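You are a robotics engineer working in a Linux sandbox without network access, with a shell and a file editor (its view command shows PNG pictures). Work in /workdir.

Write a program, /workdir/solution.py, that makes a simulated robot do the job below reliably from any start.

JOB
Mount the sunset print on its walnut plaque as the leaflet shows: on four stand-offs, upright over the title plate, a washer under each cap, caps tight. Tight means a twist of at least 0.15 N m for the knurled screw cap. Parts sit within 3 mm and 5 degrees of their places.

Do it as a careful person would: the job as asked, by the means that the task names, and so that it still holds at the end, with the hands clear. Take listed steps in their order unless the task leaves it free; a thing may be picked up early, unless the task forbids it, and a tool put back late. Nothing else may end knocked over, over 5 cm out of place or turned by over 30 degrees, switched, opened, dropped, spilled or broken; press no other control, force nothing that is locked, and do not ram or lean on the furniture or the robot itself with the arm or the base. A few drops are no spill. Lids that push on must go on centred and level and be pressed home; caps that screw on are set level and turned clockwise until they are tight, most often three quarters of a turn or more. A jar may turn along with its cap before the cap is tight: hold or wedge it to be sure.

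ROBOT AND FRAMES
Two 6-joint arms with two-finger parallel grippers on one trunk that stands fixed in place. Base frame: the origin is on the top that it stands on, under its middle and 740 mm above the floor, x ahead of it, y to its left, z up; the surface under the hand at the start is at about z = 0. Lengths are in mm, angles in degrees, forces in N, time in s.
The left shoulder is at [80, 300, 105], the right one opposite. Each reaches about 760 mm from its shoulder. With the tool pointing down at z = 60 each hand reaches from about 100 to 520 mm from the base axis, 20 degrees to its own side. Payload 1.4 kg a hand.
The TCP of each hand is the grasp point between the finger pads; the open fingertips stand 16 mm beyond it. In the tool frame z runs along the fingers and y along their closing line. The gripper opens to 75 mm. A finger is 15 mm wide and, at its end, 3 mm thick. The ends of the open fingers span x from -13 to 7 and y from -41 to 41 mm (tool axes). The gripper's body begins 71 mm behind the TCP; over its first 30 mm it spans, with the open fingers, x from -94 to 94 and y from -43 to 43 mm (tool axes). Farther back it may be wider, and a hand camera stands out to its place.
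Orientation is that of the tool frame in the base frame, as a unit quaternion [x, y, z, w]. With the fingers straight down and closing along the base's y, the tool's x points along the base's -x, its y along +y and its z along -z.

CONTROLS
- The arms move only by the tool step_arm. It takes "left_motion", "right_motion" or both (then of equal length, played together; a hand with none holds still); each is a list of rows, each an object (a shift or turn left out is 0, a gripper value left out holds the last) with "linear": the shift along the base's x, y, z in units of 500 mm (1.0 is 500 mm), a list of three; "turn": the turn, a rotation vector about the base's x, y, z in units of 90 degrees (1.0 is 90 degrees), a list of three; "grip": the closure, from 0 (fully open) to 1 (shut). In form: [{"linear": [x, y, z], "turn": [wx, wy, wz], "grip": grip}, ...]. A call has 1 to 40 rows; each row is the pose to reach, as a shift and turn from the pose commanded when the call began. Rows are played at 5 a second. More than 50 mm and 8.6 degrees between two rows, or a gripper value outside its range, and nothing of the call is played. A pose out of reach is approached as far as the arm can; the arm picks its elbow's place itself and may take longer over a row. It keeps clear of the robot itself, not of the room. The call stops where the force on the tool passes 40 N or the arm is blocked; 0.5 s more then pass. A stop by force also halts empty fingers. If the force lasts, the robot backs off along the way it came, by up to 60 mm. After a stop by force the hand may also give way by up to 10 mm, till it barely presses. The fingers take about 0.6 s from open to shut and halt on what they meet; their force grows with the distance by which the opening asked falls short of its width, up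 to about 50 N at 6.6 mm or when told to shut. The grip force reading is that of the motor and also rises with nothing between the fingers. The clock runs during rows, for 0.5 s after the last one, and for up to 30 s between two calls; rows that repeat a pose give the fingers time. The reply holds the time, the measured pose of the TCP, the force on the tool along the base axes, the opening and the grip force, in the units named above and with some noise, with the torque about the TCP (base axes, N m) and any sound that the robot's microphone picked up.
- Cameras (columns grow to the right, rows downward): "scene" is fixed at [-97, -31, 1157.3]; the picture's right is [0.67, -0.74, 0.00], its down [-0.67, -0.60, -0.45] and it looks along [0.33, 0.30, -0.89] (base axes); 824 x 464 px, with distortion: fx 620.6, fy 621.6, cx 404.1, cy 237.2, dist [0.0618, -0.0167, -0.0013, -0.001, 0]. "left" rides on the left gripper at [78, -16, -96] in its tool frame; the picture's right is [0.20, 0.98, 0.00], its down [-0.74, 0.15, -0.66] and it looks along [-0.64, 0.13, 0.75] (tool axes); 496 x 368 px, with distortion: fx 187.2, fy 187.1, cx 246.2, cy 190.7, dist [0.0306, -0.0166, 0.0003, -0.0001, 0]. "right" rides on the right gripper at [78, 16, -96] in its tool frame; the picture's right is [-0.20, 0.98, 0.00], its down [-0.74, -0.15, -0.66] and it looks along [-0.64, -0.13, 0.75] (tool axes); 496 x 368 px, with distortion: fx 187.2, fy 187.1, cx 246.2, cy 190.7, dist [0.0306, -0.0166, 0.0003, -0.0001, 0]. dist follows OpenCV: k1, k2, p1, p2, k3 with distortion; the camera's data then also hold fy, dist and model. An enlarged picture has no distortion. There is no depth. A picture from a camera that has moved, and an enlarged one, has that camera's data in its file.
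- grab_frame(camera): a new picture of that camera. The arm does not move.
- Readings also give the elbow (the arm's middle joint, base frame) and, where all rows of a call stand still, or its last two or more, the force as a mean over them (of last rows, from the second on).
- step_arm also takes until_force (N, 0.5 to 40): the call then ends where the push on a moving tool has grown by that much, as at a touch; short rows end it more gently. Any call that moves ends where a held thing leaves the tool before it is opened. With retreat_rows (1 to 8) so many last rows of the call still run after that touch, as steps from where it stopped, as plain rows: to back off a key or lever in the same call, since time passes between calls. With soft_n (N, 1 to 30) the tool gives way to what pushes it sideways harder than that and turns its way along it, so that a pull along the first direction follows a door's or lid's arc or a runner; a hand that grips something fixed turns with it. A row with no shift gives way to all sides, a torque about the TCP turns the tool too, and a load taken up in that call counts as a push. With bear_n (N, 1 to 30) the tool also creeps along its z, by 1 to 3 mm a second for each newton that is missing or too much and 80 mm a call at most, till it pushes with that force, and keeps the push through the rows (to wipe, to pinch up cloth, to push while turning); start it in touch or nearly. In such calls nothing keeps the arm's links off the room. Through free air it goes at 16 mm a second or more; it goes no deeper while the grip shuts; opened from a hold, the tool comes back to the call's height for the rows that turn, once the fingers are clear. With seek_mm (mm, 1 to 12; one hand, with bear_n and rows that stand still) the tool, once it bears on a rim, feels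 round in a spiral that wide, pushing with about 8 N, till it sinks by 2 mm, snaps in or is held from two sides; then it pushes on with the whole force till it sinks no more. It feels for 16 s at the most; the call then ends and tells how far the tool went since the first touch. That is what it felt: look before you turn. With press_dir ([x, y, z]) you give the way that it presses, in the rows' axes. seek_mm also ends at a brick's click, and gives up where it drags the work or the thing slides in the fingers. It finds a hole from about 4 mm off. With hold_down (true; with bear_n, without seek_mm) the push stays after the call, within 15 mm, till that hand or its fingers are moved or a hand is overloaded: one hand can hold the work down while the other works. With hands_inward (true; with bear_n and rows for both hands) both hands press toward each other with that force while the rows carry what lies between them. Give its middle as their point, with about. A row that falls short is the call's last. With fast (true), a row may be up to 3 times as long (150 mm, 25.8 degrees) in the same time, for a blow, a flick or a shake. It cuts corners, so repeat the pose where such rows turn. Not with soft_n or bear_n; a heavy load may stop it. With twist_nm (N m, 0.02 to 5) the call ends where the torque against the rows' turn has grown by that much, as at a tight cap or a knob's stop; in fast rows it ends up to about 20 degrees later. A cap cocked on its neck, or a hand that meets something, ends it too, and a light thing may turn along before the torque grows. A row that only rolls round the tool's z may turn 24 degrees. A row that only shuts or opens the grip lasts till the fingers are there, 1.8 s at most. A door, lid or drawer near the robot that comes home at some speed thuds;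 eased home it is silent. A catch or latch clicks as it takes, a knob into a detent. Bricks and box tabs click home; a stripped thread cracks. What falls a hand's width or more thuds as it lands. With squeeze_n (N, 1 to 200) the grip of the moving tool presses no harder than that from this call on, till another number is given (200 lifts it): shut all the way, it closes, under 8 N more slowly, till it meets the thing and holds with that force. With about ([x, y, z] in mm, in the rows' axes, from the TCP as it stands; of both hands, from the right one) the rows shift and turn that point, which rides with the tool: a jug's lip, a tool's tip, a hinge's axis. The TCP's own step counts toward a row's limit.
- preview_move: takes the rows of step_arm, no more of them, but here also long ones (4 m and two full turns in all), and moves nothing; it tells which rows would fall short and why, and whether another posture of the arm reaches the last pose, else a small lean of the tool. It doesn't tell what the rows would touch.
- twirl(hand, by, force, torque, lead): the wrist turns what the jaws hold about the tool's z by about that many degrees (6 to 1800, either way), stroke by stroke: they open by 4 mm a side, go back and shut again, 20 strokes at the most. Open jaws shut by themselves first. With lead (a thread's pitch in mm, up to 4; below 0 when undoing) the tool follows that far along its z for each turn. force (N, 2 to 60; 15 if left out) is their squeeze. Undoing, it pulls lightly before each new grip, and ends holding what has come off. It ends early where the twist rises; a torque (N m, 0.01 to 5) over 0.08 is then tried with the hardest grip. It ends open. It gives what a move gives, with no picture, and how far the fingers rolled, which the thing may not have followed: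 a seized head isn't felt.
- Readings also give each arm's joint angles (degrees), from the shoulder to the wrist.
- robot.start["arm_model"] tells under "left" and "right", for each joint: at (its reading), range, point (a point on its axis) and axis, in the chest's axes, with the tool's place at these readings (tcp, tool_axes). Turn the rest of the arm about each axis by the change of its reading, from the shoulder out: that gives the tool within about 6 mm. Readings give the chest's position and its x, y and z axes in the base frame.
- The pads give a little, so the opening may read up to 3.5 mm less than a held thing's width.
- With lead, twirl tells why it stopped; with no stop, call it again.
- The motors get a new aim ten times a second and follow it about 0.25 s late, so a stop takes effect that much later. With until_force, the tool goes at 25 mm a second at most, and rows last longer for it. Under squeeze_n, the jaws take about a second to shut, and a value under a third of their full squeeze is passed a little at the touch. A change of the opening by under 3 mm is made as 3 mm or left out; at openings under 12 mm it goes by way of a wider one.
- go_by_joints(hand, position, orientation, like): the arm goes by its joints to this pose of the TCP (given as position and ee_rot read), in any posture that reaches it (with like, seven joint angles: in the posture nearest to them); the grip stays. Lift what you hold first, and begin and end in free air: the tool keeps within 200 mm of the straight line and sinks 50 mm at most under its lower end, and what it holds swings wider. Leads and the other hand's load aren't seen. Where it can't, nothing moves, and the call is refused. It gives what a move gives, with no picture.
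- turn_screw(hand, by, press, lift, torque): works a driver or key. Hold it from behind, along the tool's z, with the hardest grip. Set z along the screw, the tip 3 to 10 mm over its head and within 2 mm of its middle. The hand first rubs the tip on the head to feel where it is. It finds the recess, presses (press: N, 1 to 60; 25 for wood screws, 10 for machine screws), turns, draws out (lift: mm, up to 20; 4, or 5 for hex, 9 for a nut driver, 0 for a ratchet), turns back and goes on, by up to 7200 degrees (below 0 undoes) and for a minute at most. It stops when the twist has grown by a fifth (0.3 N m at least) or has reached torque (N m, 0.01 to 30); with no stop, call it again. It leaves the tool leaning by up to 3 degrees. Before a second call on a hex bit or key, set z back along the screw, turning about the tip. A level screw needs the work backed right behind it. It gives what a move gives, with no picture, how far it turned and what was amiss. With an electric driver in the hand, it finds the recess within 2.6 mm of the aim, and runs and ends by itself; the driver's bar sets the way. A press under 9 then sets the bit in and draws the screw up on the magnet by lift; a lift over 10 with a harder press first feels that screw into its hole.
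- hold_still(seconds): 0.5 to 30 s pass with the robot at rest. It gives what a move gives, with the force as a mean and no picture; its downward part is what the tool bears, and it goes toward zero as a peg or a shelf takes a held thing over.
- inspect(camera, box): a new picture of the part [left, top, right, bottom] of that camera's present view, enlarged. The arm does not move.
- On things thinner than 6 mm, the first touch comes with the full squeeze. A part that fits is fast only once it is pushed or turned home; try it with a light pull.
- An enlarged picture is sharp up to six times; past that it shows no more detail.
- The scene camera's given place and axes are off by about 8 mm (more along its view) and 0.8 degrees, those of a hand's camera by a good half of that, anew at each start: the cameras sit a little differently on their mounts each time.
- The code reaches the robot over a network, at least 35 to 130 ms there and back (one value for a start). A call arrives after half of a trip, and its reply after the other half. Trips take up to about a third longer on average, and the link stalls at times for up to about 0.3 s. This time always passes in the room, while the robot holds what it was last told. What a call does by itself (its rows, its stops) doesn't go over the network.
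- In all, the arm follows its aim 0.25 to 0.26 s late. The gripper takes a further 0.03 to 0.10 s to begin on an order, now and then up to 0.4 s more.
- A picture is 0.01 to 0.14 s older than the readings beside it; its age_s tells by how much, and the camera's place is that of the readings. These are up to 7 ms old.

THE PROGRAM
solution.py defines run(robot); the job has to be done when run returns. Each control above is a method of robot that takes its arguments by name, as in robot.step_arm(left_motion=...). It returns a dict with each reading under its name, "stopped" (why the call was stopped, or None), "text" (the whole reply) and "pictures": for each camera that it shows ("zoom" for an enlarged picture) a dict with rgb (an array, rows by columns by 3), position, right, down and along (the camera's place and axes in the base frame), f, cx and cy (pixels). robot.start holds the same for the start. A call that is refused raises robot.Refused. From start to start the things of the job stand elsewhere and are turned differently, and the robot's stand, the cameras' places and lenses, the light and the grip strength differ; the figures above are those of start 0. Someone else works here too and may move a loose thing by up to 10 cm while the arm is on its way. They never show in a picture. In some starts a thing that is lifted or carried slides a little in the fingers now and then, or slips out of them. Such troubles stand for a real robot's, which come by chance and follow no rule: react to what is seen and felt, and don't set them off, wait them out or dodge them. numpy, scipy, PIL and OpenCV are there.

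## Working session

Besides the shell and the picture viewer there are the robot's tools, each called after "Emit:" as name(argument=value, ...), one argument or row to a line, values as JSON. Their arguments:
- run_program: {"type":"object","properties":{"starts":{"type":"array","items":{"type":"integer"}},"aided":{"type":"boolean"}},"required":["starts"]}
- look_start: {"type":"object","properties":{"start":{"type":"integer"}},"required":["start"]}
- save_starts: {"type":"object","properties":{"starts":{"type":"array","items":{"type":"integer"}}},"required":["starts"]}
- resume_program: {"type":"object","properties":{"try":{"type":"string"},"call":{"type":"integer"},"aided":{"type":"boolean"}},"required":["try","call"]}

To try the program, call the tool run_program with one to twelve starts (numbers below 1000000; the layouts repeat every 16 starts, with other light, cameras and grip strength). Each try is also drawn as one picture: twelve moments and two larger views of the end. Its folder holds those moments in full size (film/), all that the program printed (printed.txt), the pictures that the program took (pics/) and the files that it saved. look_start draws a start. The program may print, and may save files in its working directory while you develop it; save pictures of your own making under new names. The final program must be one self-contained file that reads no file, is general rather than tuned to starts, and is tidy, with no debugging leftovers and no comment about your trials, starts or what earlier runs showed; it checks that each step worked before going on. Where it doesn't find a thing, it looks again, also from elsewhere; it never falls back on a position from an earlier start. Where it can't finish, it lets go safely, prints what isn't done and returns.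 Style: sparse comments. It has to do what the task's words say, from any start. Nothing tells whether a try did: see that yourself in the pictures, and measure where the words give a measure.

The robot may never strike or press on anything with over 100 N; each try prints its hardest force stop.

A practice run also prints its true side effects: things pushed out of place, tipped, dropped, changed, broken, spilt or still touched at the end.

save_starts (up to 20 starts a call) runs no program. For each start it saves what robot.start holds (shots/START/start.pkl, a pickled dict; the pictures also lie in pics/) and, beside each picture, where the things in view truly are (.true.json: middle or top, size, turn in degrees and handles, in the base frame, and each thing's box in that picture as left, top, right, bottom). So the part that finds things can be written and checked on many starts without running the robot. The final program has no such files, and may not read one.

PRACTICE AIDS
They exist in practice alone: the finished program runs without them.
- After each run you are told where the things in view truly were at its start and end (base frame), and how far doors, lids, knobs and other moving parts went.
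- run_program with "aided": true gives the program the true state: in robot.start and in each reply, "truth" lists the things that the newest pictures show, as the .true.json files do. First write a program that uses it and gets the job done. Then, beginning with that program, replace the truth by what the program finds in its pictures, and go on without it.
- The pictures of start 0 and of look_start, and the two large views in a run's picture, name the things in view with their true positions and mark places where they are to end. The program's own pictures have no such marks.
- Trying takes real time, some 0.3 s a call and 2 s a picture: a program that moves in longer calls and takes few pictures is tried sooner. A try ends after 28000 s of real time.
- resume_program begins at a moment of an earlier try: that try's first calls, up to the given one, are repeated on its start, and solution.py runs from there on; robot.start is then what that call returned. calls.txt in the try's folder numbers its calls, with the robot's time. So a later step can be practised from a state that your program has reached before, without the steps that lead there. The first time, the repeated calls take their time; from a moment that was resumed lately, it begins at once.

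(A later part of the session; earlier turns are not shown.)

```bash
cd /workdir && cat src/kin.py src/cam.py src/edge.py src/things.py
```

```text
import contextlib
import copy
import functools
import itertools
import math
import numpy as np
import cv2
from scipy import ndimage
from scipy.spatial import ConvexHull
from scipy.spatial.transform import Rotation as Rot

UP = np.array([0., 0., 1.])


def vec(*a):
    return np.array(a, float)


def unit(v):
    return v / np.linalg.norm(v, axis=-1, keepdims=True)


def wrap(a):
    return (a + 180.) % 360. - 180.


def rotv(v):
    return Rot.from_rotvec(np.radians(v)).as_matrix()


def logr(R):
    return np.degrees(Rot.from_matrix(R).as_rotvec())


def rx(a):
    c, s = math.cos(math.radians(a)), math.sin(math.radians(a))
    return np.array([[1, 0, 0], [0, c, -s], [0, s, c]])


def ry(a):
    c, s = math.cos(math.radians(a)), math.sin(math.radians(a))
    return np.array([[c, 0, s], [0, 1, 0], [-s, 0, c]])


def rz(a):
    c, s = math.cos(math.radians(a)), math.sin(math.radians(a))
    return np.array([[c, -s, 0], [s, c, 0], [0, 0, 1]])


def pose(R=np.eye(3), p=(0, 0, 0)):
    T = np.eye(4)
    T[:3, :3], T[:3, 3] = R, p
    return T


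def inv(T):
    return pose(T[:3, :3].T, -T[:3, :3].T @ T[:3, 3])


def app(T, P):
    return np.asarray(P, float) @ T[:3, :3].T + T[:3, 3]


def shifted(T, d):
    return pose(T[:3, :3], T[:3, 3] + d)


def heading(v):
    return math.degrees(math.atan2(v[1], v[0]))


def down(yaw, lean=0.):
    """Fingers down, the camera looking toward yaw; lean swings the fingertips that way."""
    return rz(yaw) @ ry(180. - lean)


class Chain:
    """Kinematics of one arm. Angles: base, shoulder, elbow, wrist pitch, wrist yaw, roll."""
    SHOULDER, UPPER, FORE, DROP, WRIST = 20., 264., 245., 60., 74.
    HAND = vec(-44., 0., -166.3)

    def __init__(self, side, model, chest_z):
        self.sign = 1. if side == 'right' else -1.
        self.base = vec(*model['point'][0][:2], chest_z)
        lim = np.array([self.angles(r) for r in np.array(model['range']).T])
        self.lo, self.hi = lim.min(0), lim.max(0)

    def angles(self, j):
        return vec(self.sign * j[0], j[1], j[3], j[4], self.sign * (90. - j[5]), self.sign * j[6])

    def frames(self, q):
        R = rz(q[0])
        out = [pose(R, self.base)]
        for step, turn in (((self.SHOULDER, 0, 0), ry(q[1])), ((0, 0, self.UPPER), ry(q[2] - 90.)),
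                           ((self.FORE, 0, self.DROP), ry(q[3])), ((self.WRIST, 0, 0), rz(q[4])),
                           ((0, 0, 0), rx(q[5]))):
            out.append(out[-1] @ pose(turn, step))
        return out + [out[-1] @ pose(ry(90.)) @ pose(p=-self.HAND)]

    def fk(self, q):
        return self.frames(q)[-1]

    def ik(self, T):
        w = app(T, self.HAND) - self.base
        a1 = heading(w)
        M = rz(-a1) @ T[:3, :3] @ ry(-90.)
        a5 = math.degrees(math.asin(np.clip(M[1, 0], -1, 1)))
        pitch = math.degrees(math.atan2(-M[2, 0], M[0, 0]))
        a6 = math.degrees(math.atan2(-M[1, 2], M[1, 1]))
        r = math.hypot(w[0], w[1]) - self.SHOULDER - self.WRIST * math.cos(math.radians(pitch))
        h = w[2] + self.WRIST * math.sin(math.radians(pitch))
        d, fore = math.hypot(r, h), math.hypot(self.FORE, self.DROP)
        if not abs(self.UPPER - fore) + 1 < d < self.UPPER + fore - .01:
            return None
        a2 = math.degrees(math.atan2(r, h) - math.acos((self.UPPER ** 2 + d * d - fore ** 2) / (2 * self.UPPER * d)))
        bend = 180. - math.degrees(math.acos((self.UPPER ** 2 + fore ** 2 - d * d) / (2 * self.UPPER * fore)))
        a3 = bend + math.degrees(math.atan2(self.DROP, self.FORE))
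        return vec(a1, a2, a3, wrap(pitch - a2 - a3 + 90.), a5, a6)

    def room(self, q):
        """Degrees left to the nearest joint limit or to the stretched elbow."""
        if q is None:
            return -99.
        return min((q - self.lo).min(), (self.hi - q).min(), (q[2] - 22.) / 2)


TABLE = vec(112., 126., 98.)


def soft(x, lo, hi):
    return np.clip((x - lo) / (hi - lo), 0., 1.)


def sample(img, px):
    flat = px.astype(np.float32).reshape(-1, px.shape[-2], 2)
    out = np.concatenate([cv2.remap(img, flat[i:i + 30000], None, cv2.INTER_LINEAR, borderMode=cv2.BORDER_REPLICATE)
                          for i in range(0, len(flat), 30000)])
    return out.reshape(px.shape[:-1] + img.shape[2:])


class View:
    """A picture with its camera. T takes camera coordinates to the base frame."""

    def __init__(self, pic, gain=np.ones(3)):
        self.rgb = pic['rgb']
        self.h, self.w = self.rgb.shape[:2]
        c = self.rgb[::4, ::4].reshape(-1, 3) + 1.
        green = c[(c[:, 1] > 1.03 * c[:, 0]) & (c[:, 1] > 1.12 * c[:, 2]) & (c[:, 1] > 70)]
        self.gain = TABLE / np.median(green, 0) if len(green) > .12 * len(c) else gain
        self.img = (self.rgb * self.gain).astype(np.float32)
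        self.open = np.ones((self.h, self.w), np.float32)
        u, _, v = np.linalg.svd(np.c_[pic['right'], pic['down'], pic['along']])
        self.T = pose(u @ v, pic['position'])
        self.f = vec(pic['f'], pic.get('fy', pic['f']))
        self.c = vec(pic['cx'], pic['cy'])
        self.dist = np.asarray(pic.get('dist', np.zeros(5)), float)

    def bend(self, n):
        k1, k2, p1, p2, k3 = self.dist
        x, y = n[..., 0], n[..., 1]
        r2 = np.minimum(x * x + y * y, 3.2)
        k = 1 + r2 * (k1 + r2 * (k2 + r2 * k3))
        return np.stack([x * k + 2 * p1 * x * y + p2 * (r2 + 2 * x * x),
                         y * k + p1 * (r2 + 2 * y * y) + 2 * p2 * x * y], -1)

    def pix(self, C):
        """Pixels of points given in camera coordinates."""
        n = C[..., :2] / np.maximum(C[..., 2:], 1.)
        px = (self.bend(n) if self.dist.any() else n) * self.f + self.c
        return np.where(C[..., 2:] > 1., np.clip(px, -9000, 9000), -9000.)

    def ray(self, px):
        d = (np.asarray(px, float) - self.c) / self.f
        n = d.copy()
        for _ in range(6 if self.dist.any() else 0):
            n += d - self.bend(n)
        return np.concatenate([n, np.ones_like(n[..., :1])], -1)

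    def project(self, P):
        return self.pix(app(inv(self.T), P))

    def on_plane(self, px, z):
        d = self.ray(px) @ self.T[:3, :3].T
        return self.T[:3, 3] + d * ((z - self.T[2, 3]) / d[..., 2:])

    def clear(self, px, margin=2):
        """Whether these pixels lie in the picture and are not covered."""
        inside = ((px >= margin) & (px <= vec(self.w, self.h) - 1 - margin)).all(-1)
        at = np.where(inside[..., None], px + .5, 0).astype(int)
        return inside & (self.open[at[..., 1], at[..., 0]] > 0)

    def covered(self, hulls, margin=1.5):
        """A copy that leaves out what lies behind these convex sets of points."""
        view = copy.copy(self)
        view.open = self.open.copy()
        for C in (app(inv(self.T), hull) for hull in hulls):
            C = C[C[:, 2] > 8]
            if len(C) > 2:
                outline = cv2.convexHull(np.round(self.pix(C)).astype(np.int32))
                cv2.fillConvexPoly(view.open, outline, 0.)
                cv2.polylines(view.open, [outline], True, 0., max(1, int(2 * margin * self.f[0] / max(120., C[:, 2].mean()))))
        return view

    def bare(self):
        view = copy.copy(self)
        view.open = np.ones_like(self.open)
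        return view

    def box(self, C, span):
        """The part of the picture that is span mm wide round this point (camera coordinates)."""
        half = np.clip(span / 2 * self.f[0] / C[2], self.w / 12, self.w / 2) * vec(1., self.h / self.w)
        middle = np.clip(self.pix(C), half, vec(self.w, self.h) - half)
        return [int(round(v)) for v in (*(middle - half), *(middle + half))]


class Edges:
    """Points on a thing's edges. The outside lies toward D x (line of sight); r rounds the edge."""

    def __init__(self, P, D, test, r=0., sigma=.3):
        self.P, self.test, self.r, self.sigma = np.asarray(P, float), test, r, sigma
        self.D = np.broadcast_to(D, self.P.shape)

    def only(self, keep):
        return Edges(self.P[keep], self.D[keep], self.test, self.r, self.sigma)

    def seen_from(self, eye):
        N = unit(np.cross(self.D, eye - self.P))
        return self.P + self.r * N, N


def line(a, b, test, step=4., trim=0., **k):
    a, b = vec(*a), vec(*b)
    d = np.linalg.norm(b - a)
    s = np.linspace(trim, d - trim, max(2, int(d / step)))
    return Edges(a + s[:, None] * (b - a) / d, (b - a) / d, test, **k)


def circle(n):
    a = np.arange(n) * 2 * np.pi / n
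    return np.c_[np.cos(a), np.sin(a), 0 * a]


def ring(c, radius, test, n=32, **k):
    return Edges(vec(*c) + radius * circle(n), np.cross(UP, circle(n)), test, **k)


def corners(half_x, half_y, z, y=0.):
    return vec((-half_x, y - half_y, z), (half_x, y - half_y, z), (half_x, y + half_y, z), (-half_x, y + half_y, z))


def sides(c):
    return zip(c, np.roll(c, -1, 0))


def merged(edges):
    groups = {}
    for e in edges:
        groups.setdefault((e.test, e.r, e.sigma), []).append(e)
    return [Edges(np.concatenate([e.P for e in g]), np.concatenate([e.D for e in g]), *key)
            for key, g in groups.items()]


def probe(view, T, e, reach):
    """Looks across each edge point for the real edge. Gives model points, found pixels, normals, quality."""
    M = inv(view.T) @ T
    P, N = e.seen_from(inv(M)[:3, 3])
    px = view.pix(app(M, P))
    ok = view.clear(px, 4)
    if not ok.any():
        return None
    P, N, px = P[ok], N[ok], px[ok]
    t = unit(view.pix(app(M, P + .1 * e.D[ok])) - px + 1e-9)
    n = np.c_[t[:, 1], -t[:, 0]]
    n *= np.sign(((view.pix(app(M, P + .1 * N)) - px) * n).sum(1))[:, None]
    g, k = 4, int(2 * reach) + 1
    s = np.arange(-k - g - 1, k + g + 2) * .5
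    at = px[:, None] + s[None, :, None] * n[:, None]
    prof = sum(sample(view.img, at + j * t[:, None]) for j in (-1, 0, 1)) / 3
    a, b = prof[:, :-2 * g], prof[:, 2 * g:]
    way = unit(b - a + 1e-3)
    steep = ((prof[:, g + 1:-g + 1] - prof[:, g - 1:-g - 1]) * way).sum(-1)
    good = e.test(a, b) * view.clear(at[:, g:-g])
    score = good * np.sqrt(np.maximum(steep, 0) + 1) * (1 - .3 * (s[g:-g] / s[-g]) ** 2)
    best, rows = score[:, 1:-1].argmax(1) + 1, np.arange(len(P))
    near = (best + g)[:, None] + np.arange(-g, g + 1)
    level = (prof[rows[:, None], near] * way[rows, best][:, None]).sum(-1)
    rise = np.maximum(np.diff(level, axis=1), 0) ** 2 + 1e-6
    off = (rise * (s[near][:, 1:] - .25)).sum(1) / rise.sum(1)
    return P, px + off[:, None] * n, n, good[rows, best] * soft(steep[rows, best], 1., 5.)


def gap(A, B):
    """Shift (mm) and turn (degrees) that take pose B to pose A."""
    return np.r_[A[:3, 3] - B[:3, 3], logr(A[:3, :3] @ B[:3, :3].T)]


def moved(T, d):
    return pose(rotv(d[3:]) @ T[:3, :3], T[:3, 3] + d[:3])


def doubt(mm, deg):
    return np.diag(np.r_[np.broadcast_to(mm, 3), np.broadcast_to(deg, 3)] ** 2.)


class Fit:
    """T and cov count the prior in; info and pull are what the picture alone tells about gap(pose, T)."""

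    def __init__(self, T, cov, info=np.zeros((6, 6)), pull=np.zeros(6), tally=None):
        self.T, self.cov, self.info, self.pull, self.tally = T, cov, info, pull, tally or {}

    def hits(self, *tests):
        return sum(n for t, (n, _) in self.tally.items() if not tests or t in tests)

    def share(self, *tests):
        return self.hits(*tests) / max(1, sum(n for t, (_, n) in self.tally.items() if not tests or t in tests))

    def spread(self, p):
        """Standard deviation (mm) of where a point of the model lies."""
        J = np.c_[np.eye(3), np.cross(np.eye(3), self.T[:3, :3] @ p).T * np.pi / 180]
        return math.sqrt(np.trace(J @ self.cov @ J.T))


def track(views, model, T0, cov, reaches=(12, 6, 3, 2), start=None):
    """Fits a thing's pose to its edges. cov tells how well T0 is known (base axes)."""
    T, prior = T0 if start is None else start, np.linalg.inv(cov)
    for reach in reaches:
        found = [(v, e, *hit) for v in views for e in merged(model(app(inv(T), v.T[:3, 3]), v))
                 if len(e.P) and (hit := probe(v, T, e, reach))]
        if not found:
            return Fit(T0, cov)
        for scale in np.geomspace(max(reach / 2, 1.), max(reach / 6, .5), 5):
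            H, g, tally = np.zeros((6, 6)), np.zeros(6), {}
            for v, e, P, px, n, good in found:
                lever = P @ T[:3, :3].T
                C = app(inv(v.T), lever + T[:3, 3])
                at = v.pix(C)
                res = ((px - at) * n).sum(1)
                J = np.stack([((v.pix(C + .01 * d) - at) * n).sum(1) * 100 for d in v.T[:3, :3]], 1)
                J = np.c_[J, np.cross(lever, J) * np.pi / 180]
                w = good / (1 + (res / (scale * e.sigma / .3)) ** 2) ** 2 / (2 * e.sigma) ** 2
                H += J.T @ (J * w[:, None])
                g += J.T @ (res * w)
                hit = (good > .3) & (np.abs(res) < 4 * e.sigma)
                tally[e.test] = np.add(tally.get(e.test, 0), (hit.sum(), len(hit)))
            d = np.linalg.solve(H + prior, g + prior @ gap(T0, T))
            T = moved(T, d)
    return Fit(T, np.linalg.inv(H + prior), H, g - H @ d, tally)


def warmth(c):
    return (c[..., 0] - c[..., 1]) / (c[..., 0] + c[..., 1] + 8.)


def light(c):
    return np.log(c.mean(-1) + 10.)


def tint(c):
    """Redness, blueness and brightness of a colour, each against the table's."""
    r, g, b = np.moveaxis(np.log((c + 4.) / (TABLE + 4.).astype(np.float32)), -1, 0)
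    return r - g, b - g, g


def is_table(c):
    red, blue, lit = tint(c)
    return soft(red, .12, .06) * soft(red, -.25, -.15) * soft(blue, .2, .12) * soft(blue, -.22, -.12) * soft(lit, .55, .4)


def is_walnut(c):
    red, blue, lit = tint(c)
    return soft(red, .24, .3) * soft(red, .62, .54) * soft(blue, -.19, -.11) * soft(blue, .25, .16) * soft(lit, .25, .05)


def is_pine(c):
    red, blue, lit = tint(c)
    return soft(red, .2, .3) * soft(red, .62, .54) * soft(blue, -.06, -.14) * soft(lit, -.35, -.15)


def is_hills(c):
    red, blue, _ = tint(c)
    return soft(red, .25, .35) * soft(blue, .17, .28)


def is_sky(c):
    red, blue, lit = tint(c)
    return np.maximum(soft(red, .15, .25) * soft(blue, -.06, -.16) * soft(lit, -.1, .1), .7 * soft(lit, .45, .6))


def is_steel(c):
    red, blue, lit = tint(c)
    return soft(red, .05, .11) * soft(red, .4, .32) * soft(blue, -.13, -.06) * soft(blue, .45, .35) * soft(lit, -.55, -.3)


def is_black(c):
    red, blue, lit = tint(c)
    return soft(lit, -.2, -.45) * soft(red, .42, .34) * soft(blue, -.1, 0.) * soft(red, .06, .12)


def differ(a, b):
    return soft(np.linalg.norm(np.log((a + 10.) / (b + 10.)), axis=-1), .06, .25)


def walnut_edge(a, b):
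    return soft(warmth(a) - warmth(b), .05, .15) * soft(warmth(b), .03, -.02) * soft(warmth(a), .03, .1)


def foot_edge(a, b):
    return soft(warmth(a) - warmth(b), .04, .12) * soft(warmth(b), .06, .01) * soft(warmth(a), .03, .1)


def title_edge(a, b):
    yellow = tint(b)[1] - tint(a)[1]
    return (soft(light(a) - light(b), .15, .45) * soft(warmth(b), .03, .1)
            * soft(np.maximum(yellow / 2, (light(a) - light(b)) / 4 - .05), .05, .2))


def stud_edge(a, b):
    return soft(warmth(b) - warmth(a), .02, .1) * soft(warmth(b), .05, .1) * soft(light(a) - light(b), -.3, .2)


def proud_edge(a, b):
    return differ(a, b) * soft(np.linalg.norm(np.subtract(tint(a)[:2], np.reshape((.2, .12), (2, 1, 1))), axis=0), .35, .2)


def pine_edge(a, b):
    return soft(warmth(a) - warmth(b), .04, .12) * soft(warmth(b), .05, 0.) * soft(light(a) - light(b), -.2, .1)


def print_edge(a, b):
    inner = np.maximum(is_hills(a), is_sky(a))
    return inner * differ(a, b) * soft(inner - np.maximum(is_hills(b), is_sky(b)), .1, .5)


def bore_edge(a, b):
    return differ(a, b) * np.maximum(is_hills(b), is_sky(b))


def finger_edge(a, b):
    return soft(light(b) - light(a), .1, .35) * soft(a.max(-1), 105, 80) * soft(np.abs(tint(a)[0] - .2), .2, .12)


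PLAQUE, BOARD, PRINT = vec(121.92, 91.44, 20.), vec(105., 85., 8.), vec(101.6, 63.5, 41.)
STUDS = corners(86.36, 48.26, 50.3, 8.7)
HOLES = corners(86.36, 48.26, 0.)
REST, SEAT, NUDGE = vec(60., 40., 40.), vec(0., 8.7, 40.), vec(.3, .3, .1)


def slab(eye, size, top_test, r=0.):
    out = []
    for (a, b), (c, d) in zip(sides(corners(*(size - r))), sides(corners(*size[:2], 0.))):
        facing = unit(np.cross(b - a, UP)) @ unit(eye - (a + b) / 2)
        if facing < 0:
            out.append(line(a, b, top_test, 4, 3, r=r))
        elif facing > .15:
            out.append(line(c, d, foot_edge, 8, 6, sigma=.8))
    return out


def stud_edges(eye, top, low, test):
    foot, toward = vec(*top[:2], low), circle(16) @ unit((eye - top) * [1, 1, 0])
    out = [line(foot, top, test, 1.5, 2., r=2.9), line(top, foot, test, 1.5, 2., r=2.9),
           ring(top, 2.1, test, 16).only(toward < -.7)]
    return out + [ring(foot, 2.9, test, 16).only(toward > .3)] * int(low == PLAQUE[2])


def plaque_model(eye, view, stack, mounted):
    """stack: the height up to which each stud is hidden. The print has too much play on the studs to count."""
    out = slab(eye, PLAQUE, walnut_edge, 3.) + [line(a, b, title_edge, 3, 2) for a, b in sides(corners(40., 9., 20.3, -74.7))]
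    if mounted:
        out = [e.only(~within(e.P + (eye - e.P) * (SEAT[2] - e.P[:, 2:]) / (eye[2] - e.P[:, 2:]) - SEAT, PRINT, 3)) for e in out]
    for top, z in zip(STUDS, stack):
        if z < 45:
            out += stud_edges(eye, top, z, proud_edge if mounted else stud_edge)
        for kind, middle in ((WASHER, 41.5), (CAP, 49.)):
            if z == middle + kind.height / 2:
                middle = vec(*top[:2], middle)
                out += [Edges(e.P + middle, e.D, e.test, e.r, .6) for e in kind.model(eye - middle, view) if e.test is not flank_edge]
    return out


def board_model(eye, view):
    return slab(eye, BOARD, pine_edge)


def print_model(eye, view):
    rim = [line(a, b, print_edge, 4, 3) for a, b in sides(corners(*PRINT[:2], 0.))]
    return rim + [ring(c, 4., bore_edge, 12, sigma=.5) for c in HOLES
                  if view and view.f[0] * (eye - c)[2] > .9 * (eye - c) @ (eye - c)]


def finger_model(eye, view):
    """The outline of both fingers in the tool frame."""
    out, half = [], view.width / 2
    for s in (-1, 1):
        outer = [(7 - .06 * z, s * (half + t), z) for z, t in ((11, 2.65), (-15, 6.3), (-21, 8.6), (-40, 15.8))]
        runs = [(a, b, vec(0, s, 0), 1.5) for a, b in zip(outer, outer[1:])]
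        runs.append(((4.6, s * (half + .9), 16), (4.6, s * (half + 1.7), 16), UP, .25))
        if half > 30:
            far = [(x, s * (half + .45), z) for x, z in ((-14.6, 8), (-26, -8), (-35.6, -24))]
            runs += [(a, b, vec(0, -s, 0), 1.5) for a, b in zip(far, far[1:])]
            runs.append(((-4, s * (half + .45), 16.4), (1, s * (half + .45), 16.4), vec(0, -s, 0), 1.))
        for a, b, outward, step in runs:
            if np.cross(np.subtract(b, a), eye - a) @ outward < 0:
                a, b = b, a
            out.append(line(a, b, finger_edge, step, sigma=.4))
    return out


def hand_hulls(width):
    """Convex pieces of the gripper in the tool frame."""
    out = [np.r_[corners(49., 46., -64.), corners(49., 46., -100.)] - (45., 0, 0)]
    for s in (-1, 1):
        cuts = [[(x, s * (width / 2 + y), z) for x in span for y in (0, t)]
                for z, span, t in ((16.5, (-7, 6), 2.7), (-15, (-31, 8), 6.5), (-66, (-66, 13), 27))]
        out += [vec(*cuts[0], *cuts[1]), vec(*cuts[1], *cuts[2])]
    return out
```

```bash
cd /workdir && cat src/belief.py src/arm.py
```

```text
class Belief:
    """Kalman filter over the arms' errors and the places of the large things."""

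    def __init__(self):
        self.x, self.P = np.zeros(0), np.zeros((0, 0))

    def add(self, mean, sigma):
        n = len(self.x)
        self.x = np.r_[self.x, np.zeros(len(mean))]
        self.P = np.pad(self.P, (0, len(mean)))
        at = np.arange(n, len(self.x))
        self.reset(at, mean, sigma)
        return at

    def reset(self, at, mean, sigma):
        self.x[at] = mean
        self.P[at, :] = self.P[:, at] = 0
        self.P[at, at] = np.square(sigma)

    def loosen(self, at, sigma):
        self.P[at, at] += np.square(sigma)

    def fade(self, at, kept, sigma):
        """Lets errors of size sigma give way to new ones."""
        self.x[at] *= kept
        self.P[at, :] *= kept
        self.P[:, at] *= kept
        self.loosen(at, sigma * math.sqrt(1 - kept ** 2))

    def slope(self, f, at, x):
        y = f(x)
        J = np.zeros((len(y), len(x)))
        for i in at:
            J[:, i] = (f(x + .01 * (np.arange(len(x)) == i)) - y) / .01
        return y, J

    def spread(self, f, at):
        J = self.slope(f, at, self.x)[1]
        return J @ self.P @ J.T

    def learn(self, f, at, noise, gate=np.inf):
        """Takes in that f(state) is zero within noise, unless that is too unlikely."""
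        x = self.x
        for _ in range(3):
            y, J = self.slope(f, at, x)
            y += J @ (self.x - x)
            S = np.linalg.inv(J @ self.P @ J.T + noise)
            K = self.P @ J.T @ S
            x, last = self.x - K @ y, x
            if np.abs(x - last).max() < .5:
                break
        surprise = y @ S @ y
        if surprise < gate:
            A = np.eye(len(x)) - K @ J
            self.x, self.P = x, A @ self.P @ A.T + K @ noise @ K.T
        return surprise


VERBOSE = False  #D
class Setback(Exception):
    """A step went wrong in a way that another try may mend."""


class Stopped(Setback):
    """The robot ended a move early."""


def stride(A, B):
    """The size of a step between two poses in mm, a turn counted like the shift that takes as long."""
    d = gap(A, B)
    return max(np.linalg.norm(d[:3]), 5.6 * np.linalg.norm(d[3:]))


def fewest_turns(J, off):
    """Joint turns that undo an error, by the joints whose jerks disturb least."""
    J, off, best = np.r_[J, np.diag([.25] * 5 + [.08])], np.r_[off, np.zeros(6)], []
    for used in map(np.array, list(itertools.product((0, 1), repeat=6))[1:]):
        turns = -np.linalg.lstsq(J * used, off, rcond=None)[0] * used
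        jerks = np.log1p((.15 * np.linalg.norm(J, axis=0)) ** 2) @ used
        best.append((jerks + 2.5 * np.sum((off + J @ turns) ** 2), np.clip(turns, -4, 4)))
    return min(best, key=lambda b: b[0])[1]


class Arm:
    """One arm. Joint angles are as read; poses are true ones, as far as the belief knows the arm's errors."""
    SOFT, FRICTION = vec(.7, .7, .7, 3., 3., 3.), vec(.45, .2, .2, .55, .55, .75)
    LOCAL = np.r_[[1.2] * 3, [.3] * 3]

    def __init__(self, robot, side, belief):
        self.robot, self.side, self.belief = robot, side, belief
        self.chain = Chain(side, robot.start['arm_model'][side], robot.start['chest position'][2])
        self.trim, self.kick, self.gain, self.hold = np.zeros((2, 6)), np.zeros((2, 6)), np.ones(3), None
        # base shift, joint offsets, camera shift and turn, backlash, what remains near the present posture
        self.at = belief.add(np.r_[np.zeros(15), [.1] * 6, np.zeros(6)],
                             np.r_[[25.] * 3, 1., 1., 1., 4., 3., 3., [6.] * 3, [.5] * 3, [.05] * 6, self.LOCAL])
        self.aim = self.q = self.angles(robot.start)
        self.note(robot.start)
        home = self.chain.fk(self.q)
        self.mount = inv(home) @ View(robot.start['pictures'][side]).T
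        belief.learn(lambda x: gap(self.tool(x=x), home)[:3], self.at, doubt(4., 0.)[:3, :3])
        self.wide = self.make_view(robot.start['pictures'][side])

    def angles(self, reply):
        """The joint angles, refined by the position, which is read more finely."""
        q = self.chain.angles(reply[self.side + '_joint angles'])
        p = self.chain.fk(q)[:3, 3]
        J = np.stack([(self.chain.fk(q + d * 1e-3)[:3, 3] - p) * 1e3 for d in np.eye(6)], 1)
        return q + np.linalg.solve(J.T @ J + 9 * np.eye(6), J.T @ (reply[self.side + '_position'] - p))

    def note(self, reply):
        q = self.angles(reply)
        self.belief.fade(self.at[21:], .985 * self.near(q), self.LOCAL)
        self.q, self.joints = q, list(reply[self.side + '_joint angles'])
        self.width, self.squeeze = reply[self.side + '_width'], reply[self.side + '_grip_force']
        self.force, self.torque = vec(*reply[self.side + '_wrist_force']), vec(*reply[self.side + '_ft_torque'])
        low, high = self.lags(q)
        self.slack = np.clip(1.3 * (2 * (self.aim - q) - low - high) / (high - low), -1, 1)

    def near(self, q):
        return math.exp(-(np.abs(q - self.q).max() / 50) ** 2)

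    def lags(self, q):
        """By how much the joints trail their aims on their ways down and up, from weight and friction."""
        F = np.array(self.chain.frames(q))
        axes = F[range(6), :3, (2, 1, 1, 1, 2, 0)]

        def torque(p, weight, joints=6):
            return weight / 1000 * np.cross(axes, p - F[:6, :3, 3])[:, 2] * (np.arange(6) < joints)

        own = torque(F[2, :3, 3], 8.8, 2) + torque(F[3, :3, 3], 7.4, 3) + torque(app(F[6], (-30., 0., -105.)), 9.8)
        load = torque(app(F[6], self.hold.held()[:3, 3]), self.hold.weight) if self.hold else 0.
        friction = self.FRICTION + .25 * self.SOFT * np.abs(own + load)
        return self.SOFT * (load + .06 * own) + np.outer((-1, 1), friction) + self.trim

    def tool(self, q=None, slack=0., x=None, local=1.):
        e = (self.belief.x if x is None else x)[self.at]
        if q is None:
            q, slack = self.q, self.slack
        return moved(shifted(self.chain.fk(q + e[3:9] - e[15:21] * slack), e[:3]), local * e[21:])

    def pose(self, x=None):
        return self.tool(x=x)

    def lens(self, x=None):
        """The camera's pose in the tool frame."""
        return moved(self.mount, (self.belief.x if x is None else x)[self.at][9:15])

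    def solve(self, T):
        e = self.belief.x[self.at]
        q = self.chain.ik(shifted(moved(T, -e[21:]), -e[:3]))
        return None if q is None else q - e[3:9]

    def make_view(self, pic):
        view = View(pic, self.gain)
        view.source, view.q, view.slack, view.width = self, self.q, self.slack, self.width
        self.gain = view.gain
        self.place(view)
        return view.covered(self.hulls() + self.load())

    def hulls(self):
        return [app(self.tool(), hull) for hull in hand_hulls(self.width)]

    def load(self):
        return [app(self.tool(), self.hold.points())] if self.hold else []

    def camera(self, view, x=None):
        return self.tool(view.q, view.slack, x, self.near(view.q)) @ self.lens(x)

    def shake(self, view):
        """How far (mm, degrees) the camera may have been from there."""
        return self.LOCAL * math.sqrt(1.02 - self.near(view.q) ** 2)

    def place(self, view):
        view.T = self.camera(view)

    def find_fingers(self, views):
        """Learns from the fingers' outline where the camera sits on the hand."""
        bare = [v.bare() for v in views]
        for v in bare:
            v.T = self.mount
        along = self.mount[:3, 2]
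        fit = max((track(bare, finger_model, np.eye(4), doubt(6., .3), (14, 8, 4, 2, 2), pose(p=d * along))
                   for d in (-7, 0, 7)), key=Fit.hits)
        tip = vec(3., 0., 12.)
        seen = app(inv(self.mount) @ fit.T, tip)
        if fit.share() > .55 and fit.spread(tip) < 1.5:
            self.belief.learn(lambda x: app(self.lens(x), seen) - tip, self.at, np.eye(3) * .7 ** 2)

    def call(self, name, **args):
        reply = getattr(self.robot, name)(**args)
        self.note(reply)
        return reply

    def play(self, aims, grip=None, **options):
        """Plays joint aims as rows."""
        fk, rows, last = self.chain.fk, [], self.aim
        for aim in aims:
            aim = np.clip(aim, self.chain.lo + .1, self.chain.hi - .1)
            n = int(stride(fk(aim), fk(last)) / (138 if options.get('fast') else 46)) + 1
            rows += [last + (aim - last) * (i + 1) / n for i in range(n)]
            last = aim
        for i in range(0, len(rows), 40):
            part = rows[i:i + 40]
            steps = [gap(fk(aim), fk(self.aim)) for aim in part]
            motion = [{'linear': (d[:3] / 500).tolist(), 'turn': (d[3:] / 90).tolist()} for d in steps]
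            if grip is not None:
                motion = [dict(row, grip=1 - grip / 75) for row in motion]
            self.aim = part[-1]
            reply = self.call('step_arm', **{self.side + '_motion': motion}, **options)
            if reply['stopped']:
                self.aim = self.q
                raise Stopped(reply['stopped'])
            if 'out of reach' in reply['text']:
                short = np.abs(self.aim - self.q).max()
                self.settle()
                if short > 5:
                    raise Setback('a pose is out of reach')

    def settle(self):
        """Makes the commanded pose, from which rows count, the present one."""
        q = self.q
        T = self.chain.fk(q)
        with contextlib.suppress(self.robot.Refused):
            reply = self.robot.go_by_joints(hand=self.side, position=T[:3, 3].tolist(), like=self.joints,
                                            orientation=Rot.from_matrix(T[:3, :3]).as_quat().tolist())
            self.aim = q
            self.note(reply)

    def follow(self, path, pace=34., **options):
        """Goes through these joint angles, aiming ahead by what friction holds back."""
        if any(q is None for q in path):
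            raise Setback('a pose is out of reach')
        points = np.array([self.q, *path])
        tools = [self.chain.fk(q) for q in points]
        lengths = [max(stride(a, b), 4 * np.abs(p - q).max(), 1e-3)
                   for a, b, p, q in zip(tools, tools[1:], points, points[1:])]
        marks = np.r_[0, np.cumsum(lengths)]
        left, stops = min(1.5, pace), [marks[-1]]
        while stops[0] > 1.3 * left:
            stops.insert(0, stops[0] - left)
            left = min(3 * left, pace)
        stops = np.union1d(stops, [m for m, d in zip(marks[1:], lengths) if d > 20])
        last, aims = self.q, []
        low, high = self.lags(last)
        side = (self.aim - last - low) / (high - low)
        for s in stops:
            q = vec(*(np.interp(s, marks, column) for column in points.T))
            side = np.where((np.ptp(points, axis=0) > .15) & (q != last), q > last, np.clip(side, 0, 1))
            low, high = self.lags(q)
            aims.append(q + low + side * (high - low))
            last = q
        self.play(aims + aims[-1:], **options)
        for j in np.nonzero((np.abs(points[-1] - points[-2]) > 1.5) & (np.abs(self.q - last) < .7) & (self.hold is None))[0]:
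            self.trim[int(side[j]), j] += .1 * (last - self.q)[j]

    def straight(self, T, start=None):
        """Joint angles along a straight line to this pose, or None."""
        start = self.tool() if start is None else start
        n = int(stride(T, start) / 12) + 1
        path = [self.solve(moved(start, gap(T, start) * (i + 1) / n)) for i in range(n)]
        return None if min(map(self.chain.room, path)) < -1.5 else path

    def slide(self, T, pace=12., within=None):
        """Goes straight to a pose, and corrects until it is within so many mm."""
        path = self.straight(T)
        if path is None:
            raise Setback('a pose is out of reach')
        self.follow(path, pace)
        self.kick = np.zeros((2, 6))
        for _ in range(5 * (within is not None)):
            turns = path[-1] - self.q
            if np.linalg.norm(gap(T, self.tool())[:3]) < within or np.abs(turns).max() < .2:
                break
            self.adjust(turns * (np.abs(turns) >= .2))

    def jog(self, *goals):
        """Turns some joints a little, step after step; the others are left to their friction."""
        aims, q = [self.aim], self.q
        for goal in goals:
            low, high = self.lags(goal) + self.kick
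            aim = np.where(goal == q, aims[-1], goal + np.where(goal > q, high, low))
            # with the wrist nearly folded, a sudden step would upset its other joints
            rows = 1 + int(np.abs(aim - aims[-1]).max() * min(6., abs(math.tan(math.radians(q[4])))) / 2)
            aims, q = [*aims, *np.linspace(aims[-1], aim, rows + 1)[1:], aim, aim], goal
        self.play(aims[1:])

    def adjust(self, turns, back=np.zeros(6)):
        """Turns joints, some after a step back, and learns by how much they fall short."""
        goal = self.q + turns
        self.jog(*[self.q + back] * int(back.any()), goal)
        for j in np.nonzero(turns)[0]:
            side = int(turns[j] > back[j])
            self.kick[side, j] = np.clip(self.kick[side, j] + .45 * (goal - self.q)[j], -1, 1)

    def misses(self, points, goals, turns=0.):
        """By how much (x, y) points of the tool would miss their goals if the shoulder alone took them down, and their heights."""
        at, on = (app(self.tool(self.q + turns + d, self.slack), points) for d in (0., .01 * np.eye(6)[1]))
        off, way = at - goals, on - at
        return off - way * off[:, 2:] / way[:, 2:] * (1, 1, 0)

    def line_up(self, points, goals, height, within, over=2.5):
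        """Brings points of the tool over their goals. Joints move in jerks, so as few as will do are tried until it fits."""
        scale = vec(within, within, over)
        for n in range(30):
            off = self.misses(points, goals)
            left = (off - height * UP) / scale
            if np.linalg.norm(left, axis=1).max() < 1 + n / 30:
                return
            J = np.stack([(self.misses(points, goals, .01 * d) - off) * 100 for d in np.eye(6)], -1)
            rise, J = J[:, 2].mean(0), (J / scale[:, None]).reshape(-1, 6) / math.sqrt(len(off))
            turns = fewest_turns(J, left.ravel() / math.sqrt(len(off)))
            back = np.where(np.abs(rise) > .5, np.sign(rise), -np.sign(self.slack + 1e-6))
            start = self.q  #D
            self.adjust(turns, .6 * back * (turns != 0) * (np.abs(turns) < .35))
            if VERBOSE: print('      up', n, off.round(1).tolist(), turns, self.q - start)  #D
        print('    line_up gave up', off)  #D

    def dip(self, point, z):
        """Takes a point of the tool to this height by the shoulder alone, which does not make it skid where it touches."""
        shoulder = np.eye(6)[1]
        at, on = (app(self.tool(self.q + d * shoulder, self.slack), point)[2] for d in (0., 1.))
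        self.jog(self.q + shoulder * (z - at) / (on - at))

    def grip(self, width, rows=2, **options):
        self.play([self.aim] * rows, grip=width, **options)

    def picture(self, name, **args):
        """A picture taken at rest."""
        for _ in range(3):
            pic, = getattr(self.robot, name)(camera=self.side, **args)['pictures'].values()
            if stride(View(pic).T, self.chain.fk(self.q) @ self.mount) < 1.2:
                break
            self.call('hold_still', seconds=.5)
        return self.make_view(pic)

    def look(self):
        self.wide = self.picture('grab_frame')
        return self.wide

    def zoom(self, point, span):
        """An enlarged picture, span mm wide at this point."""
        return self.picture('inspect', box=self.wide.box(app(inv(self.tool() @ self.lens()), point), span))
```

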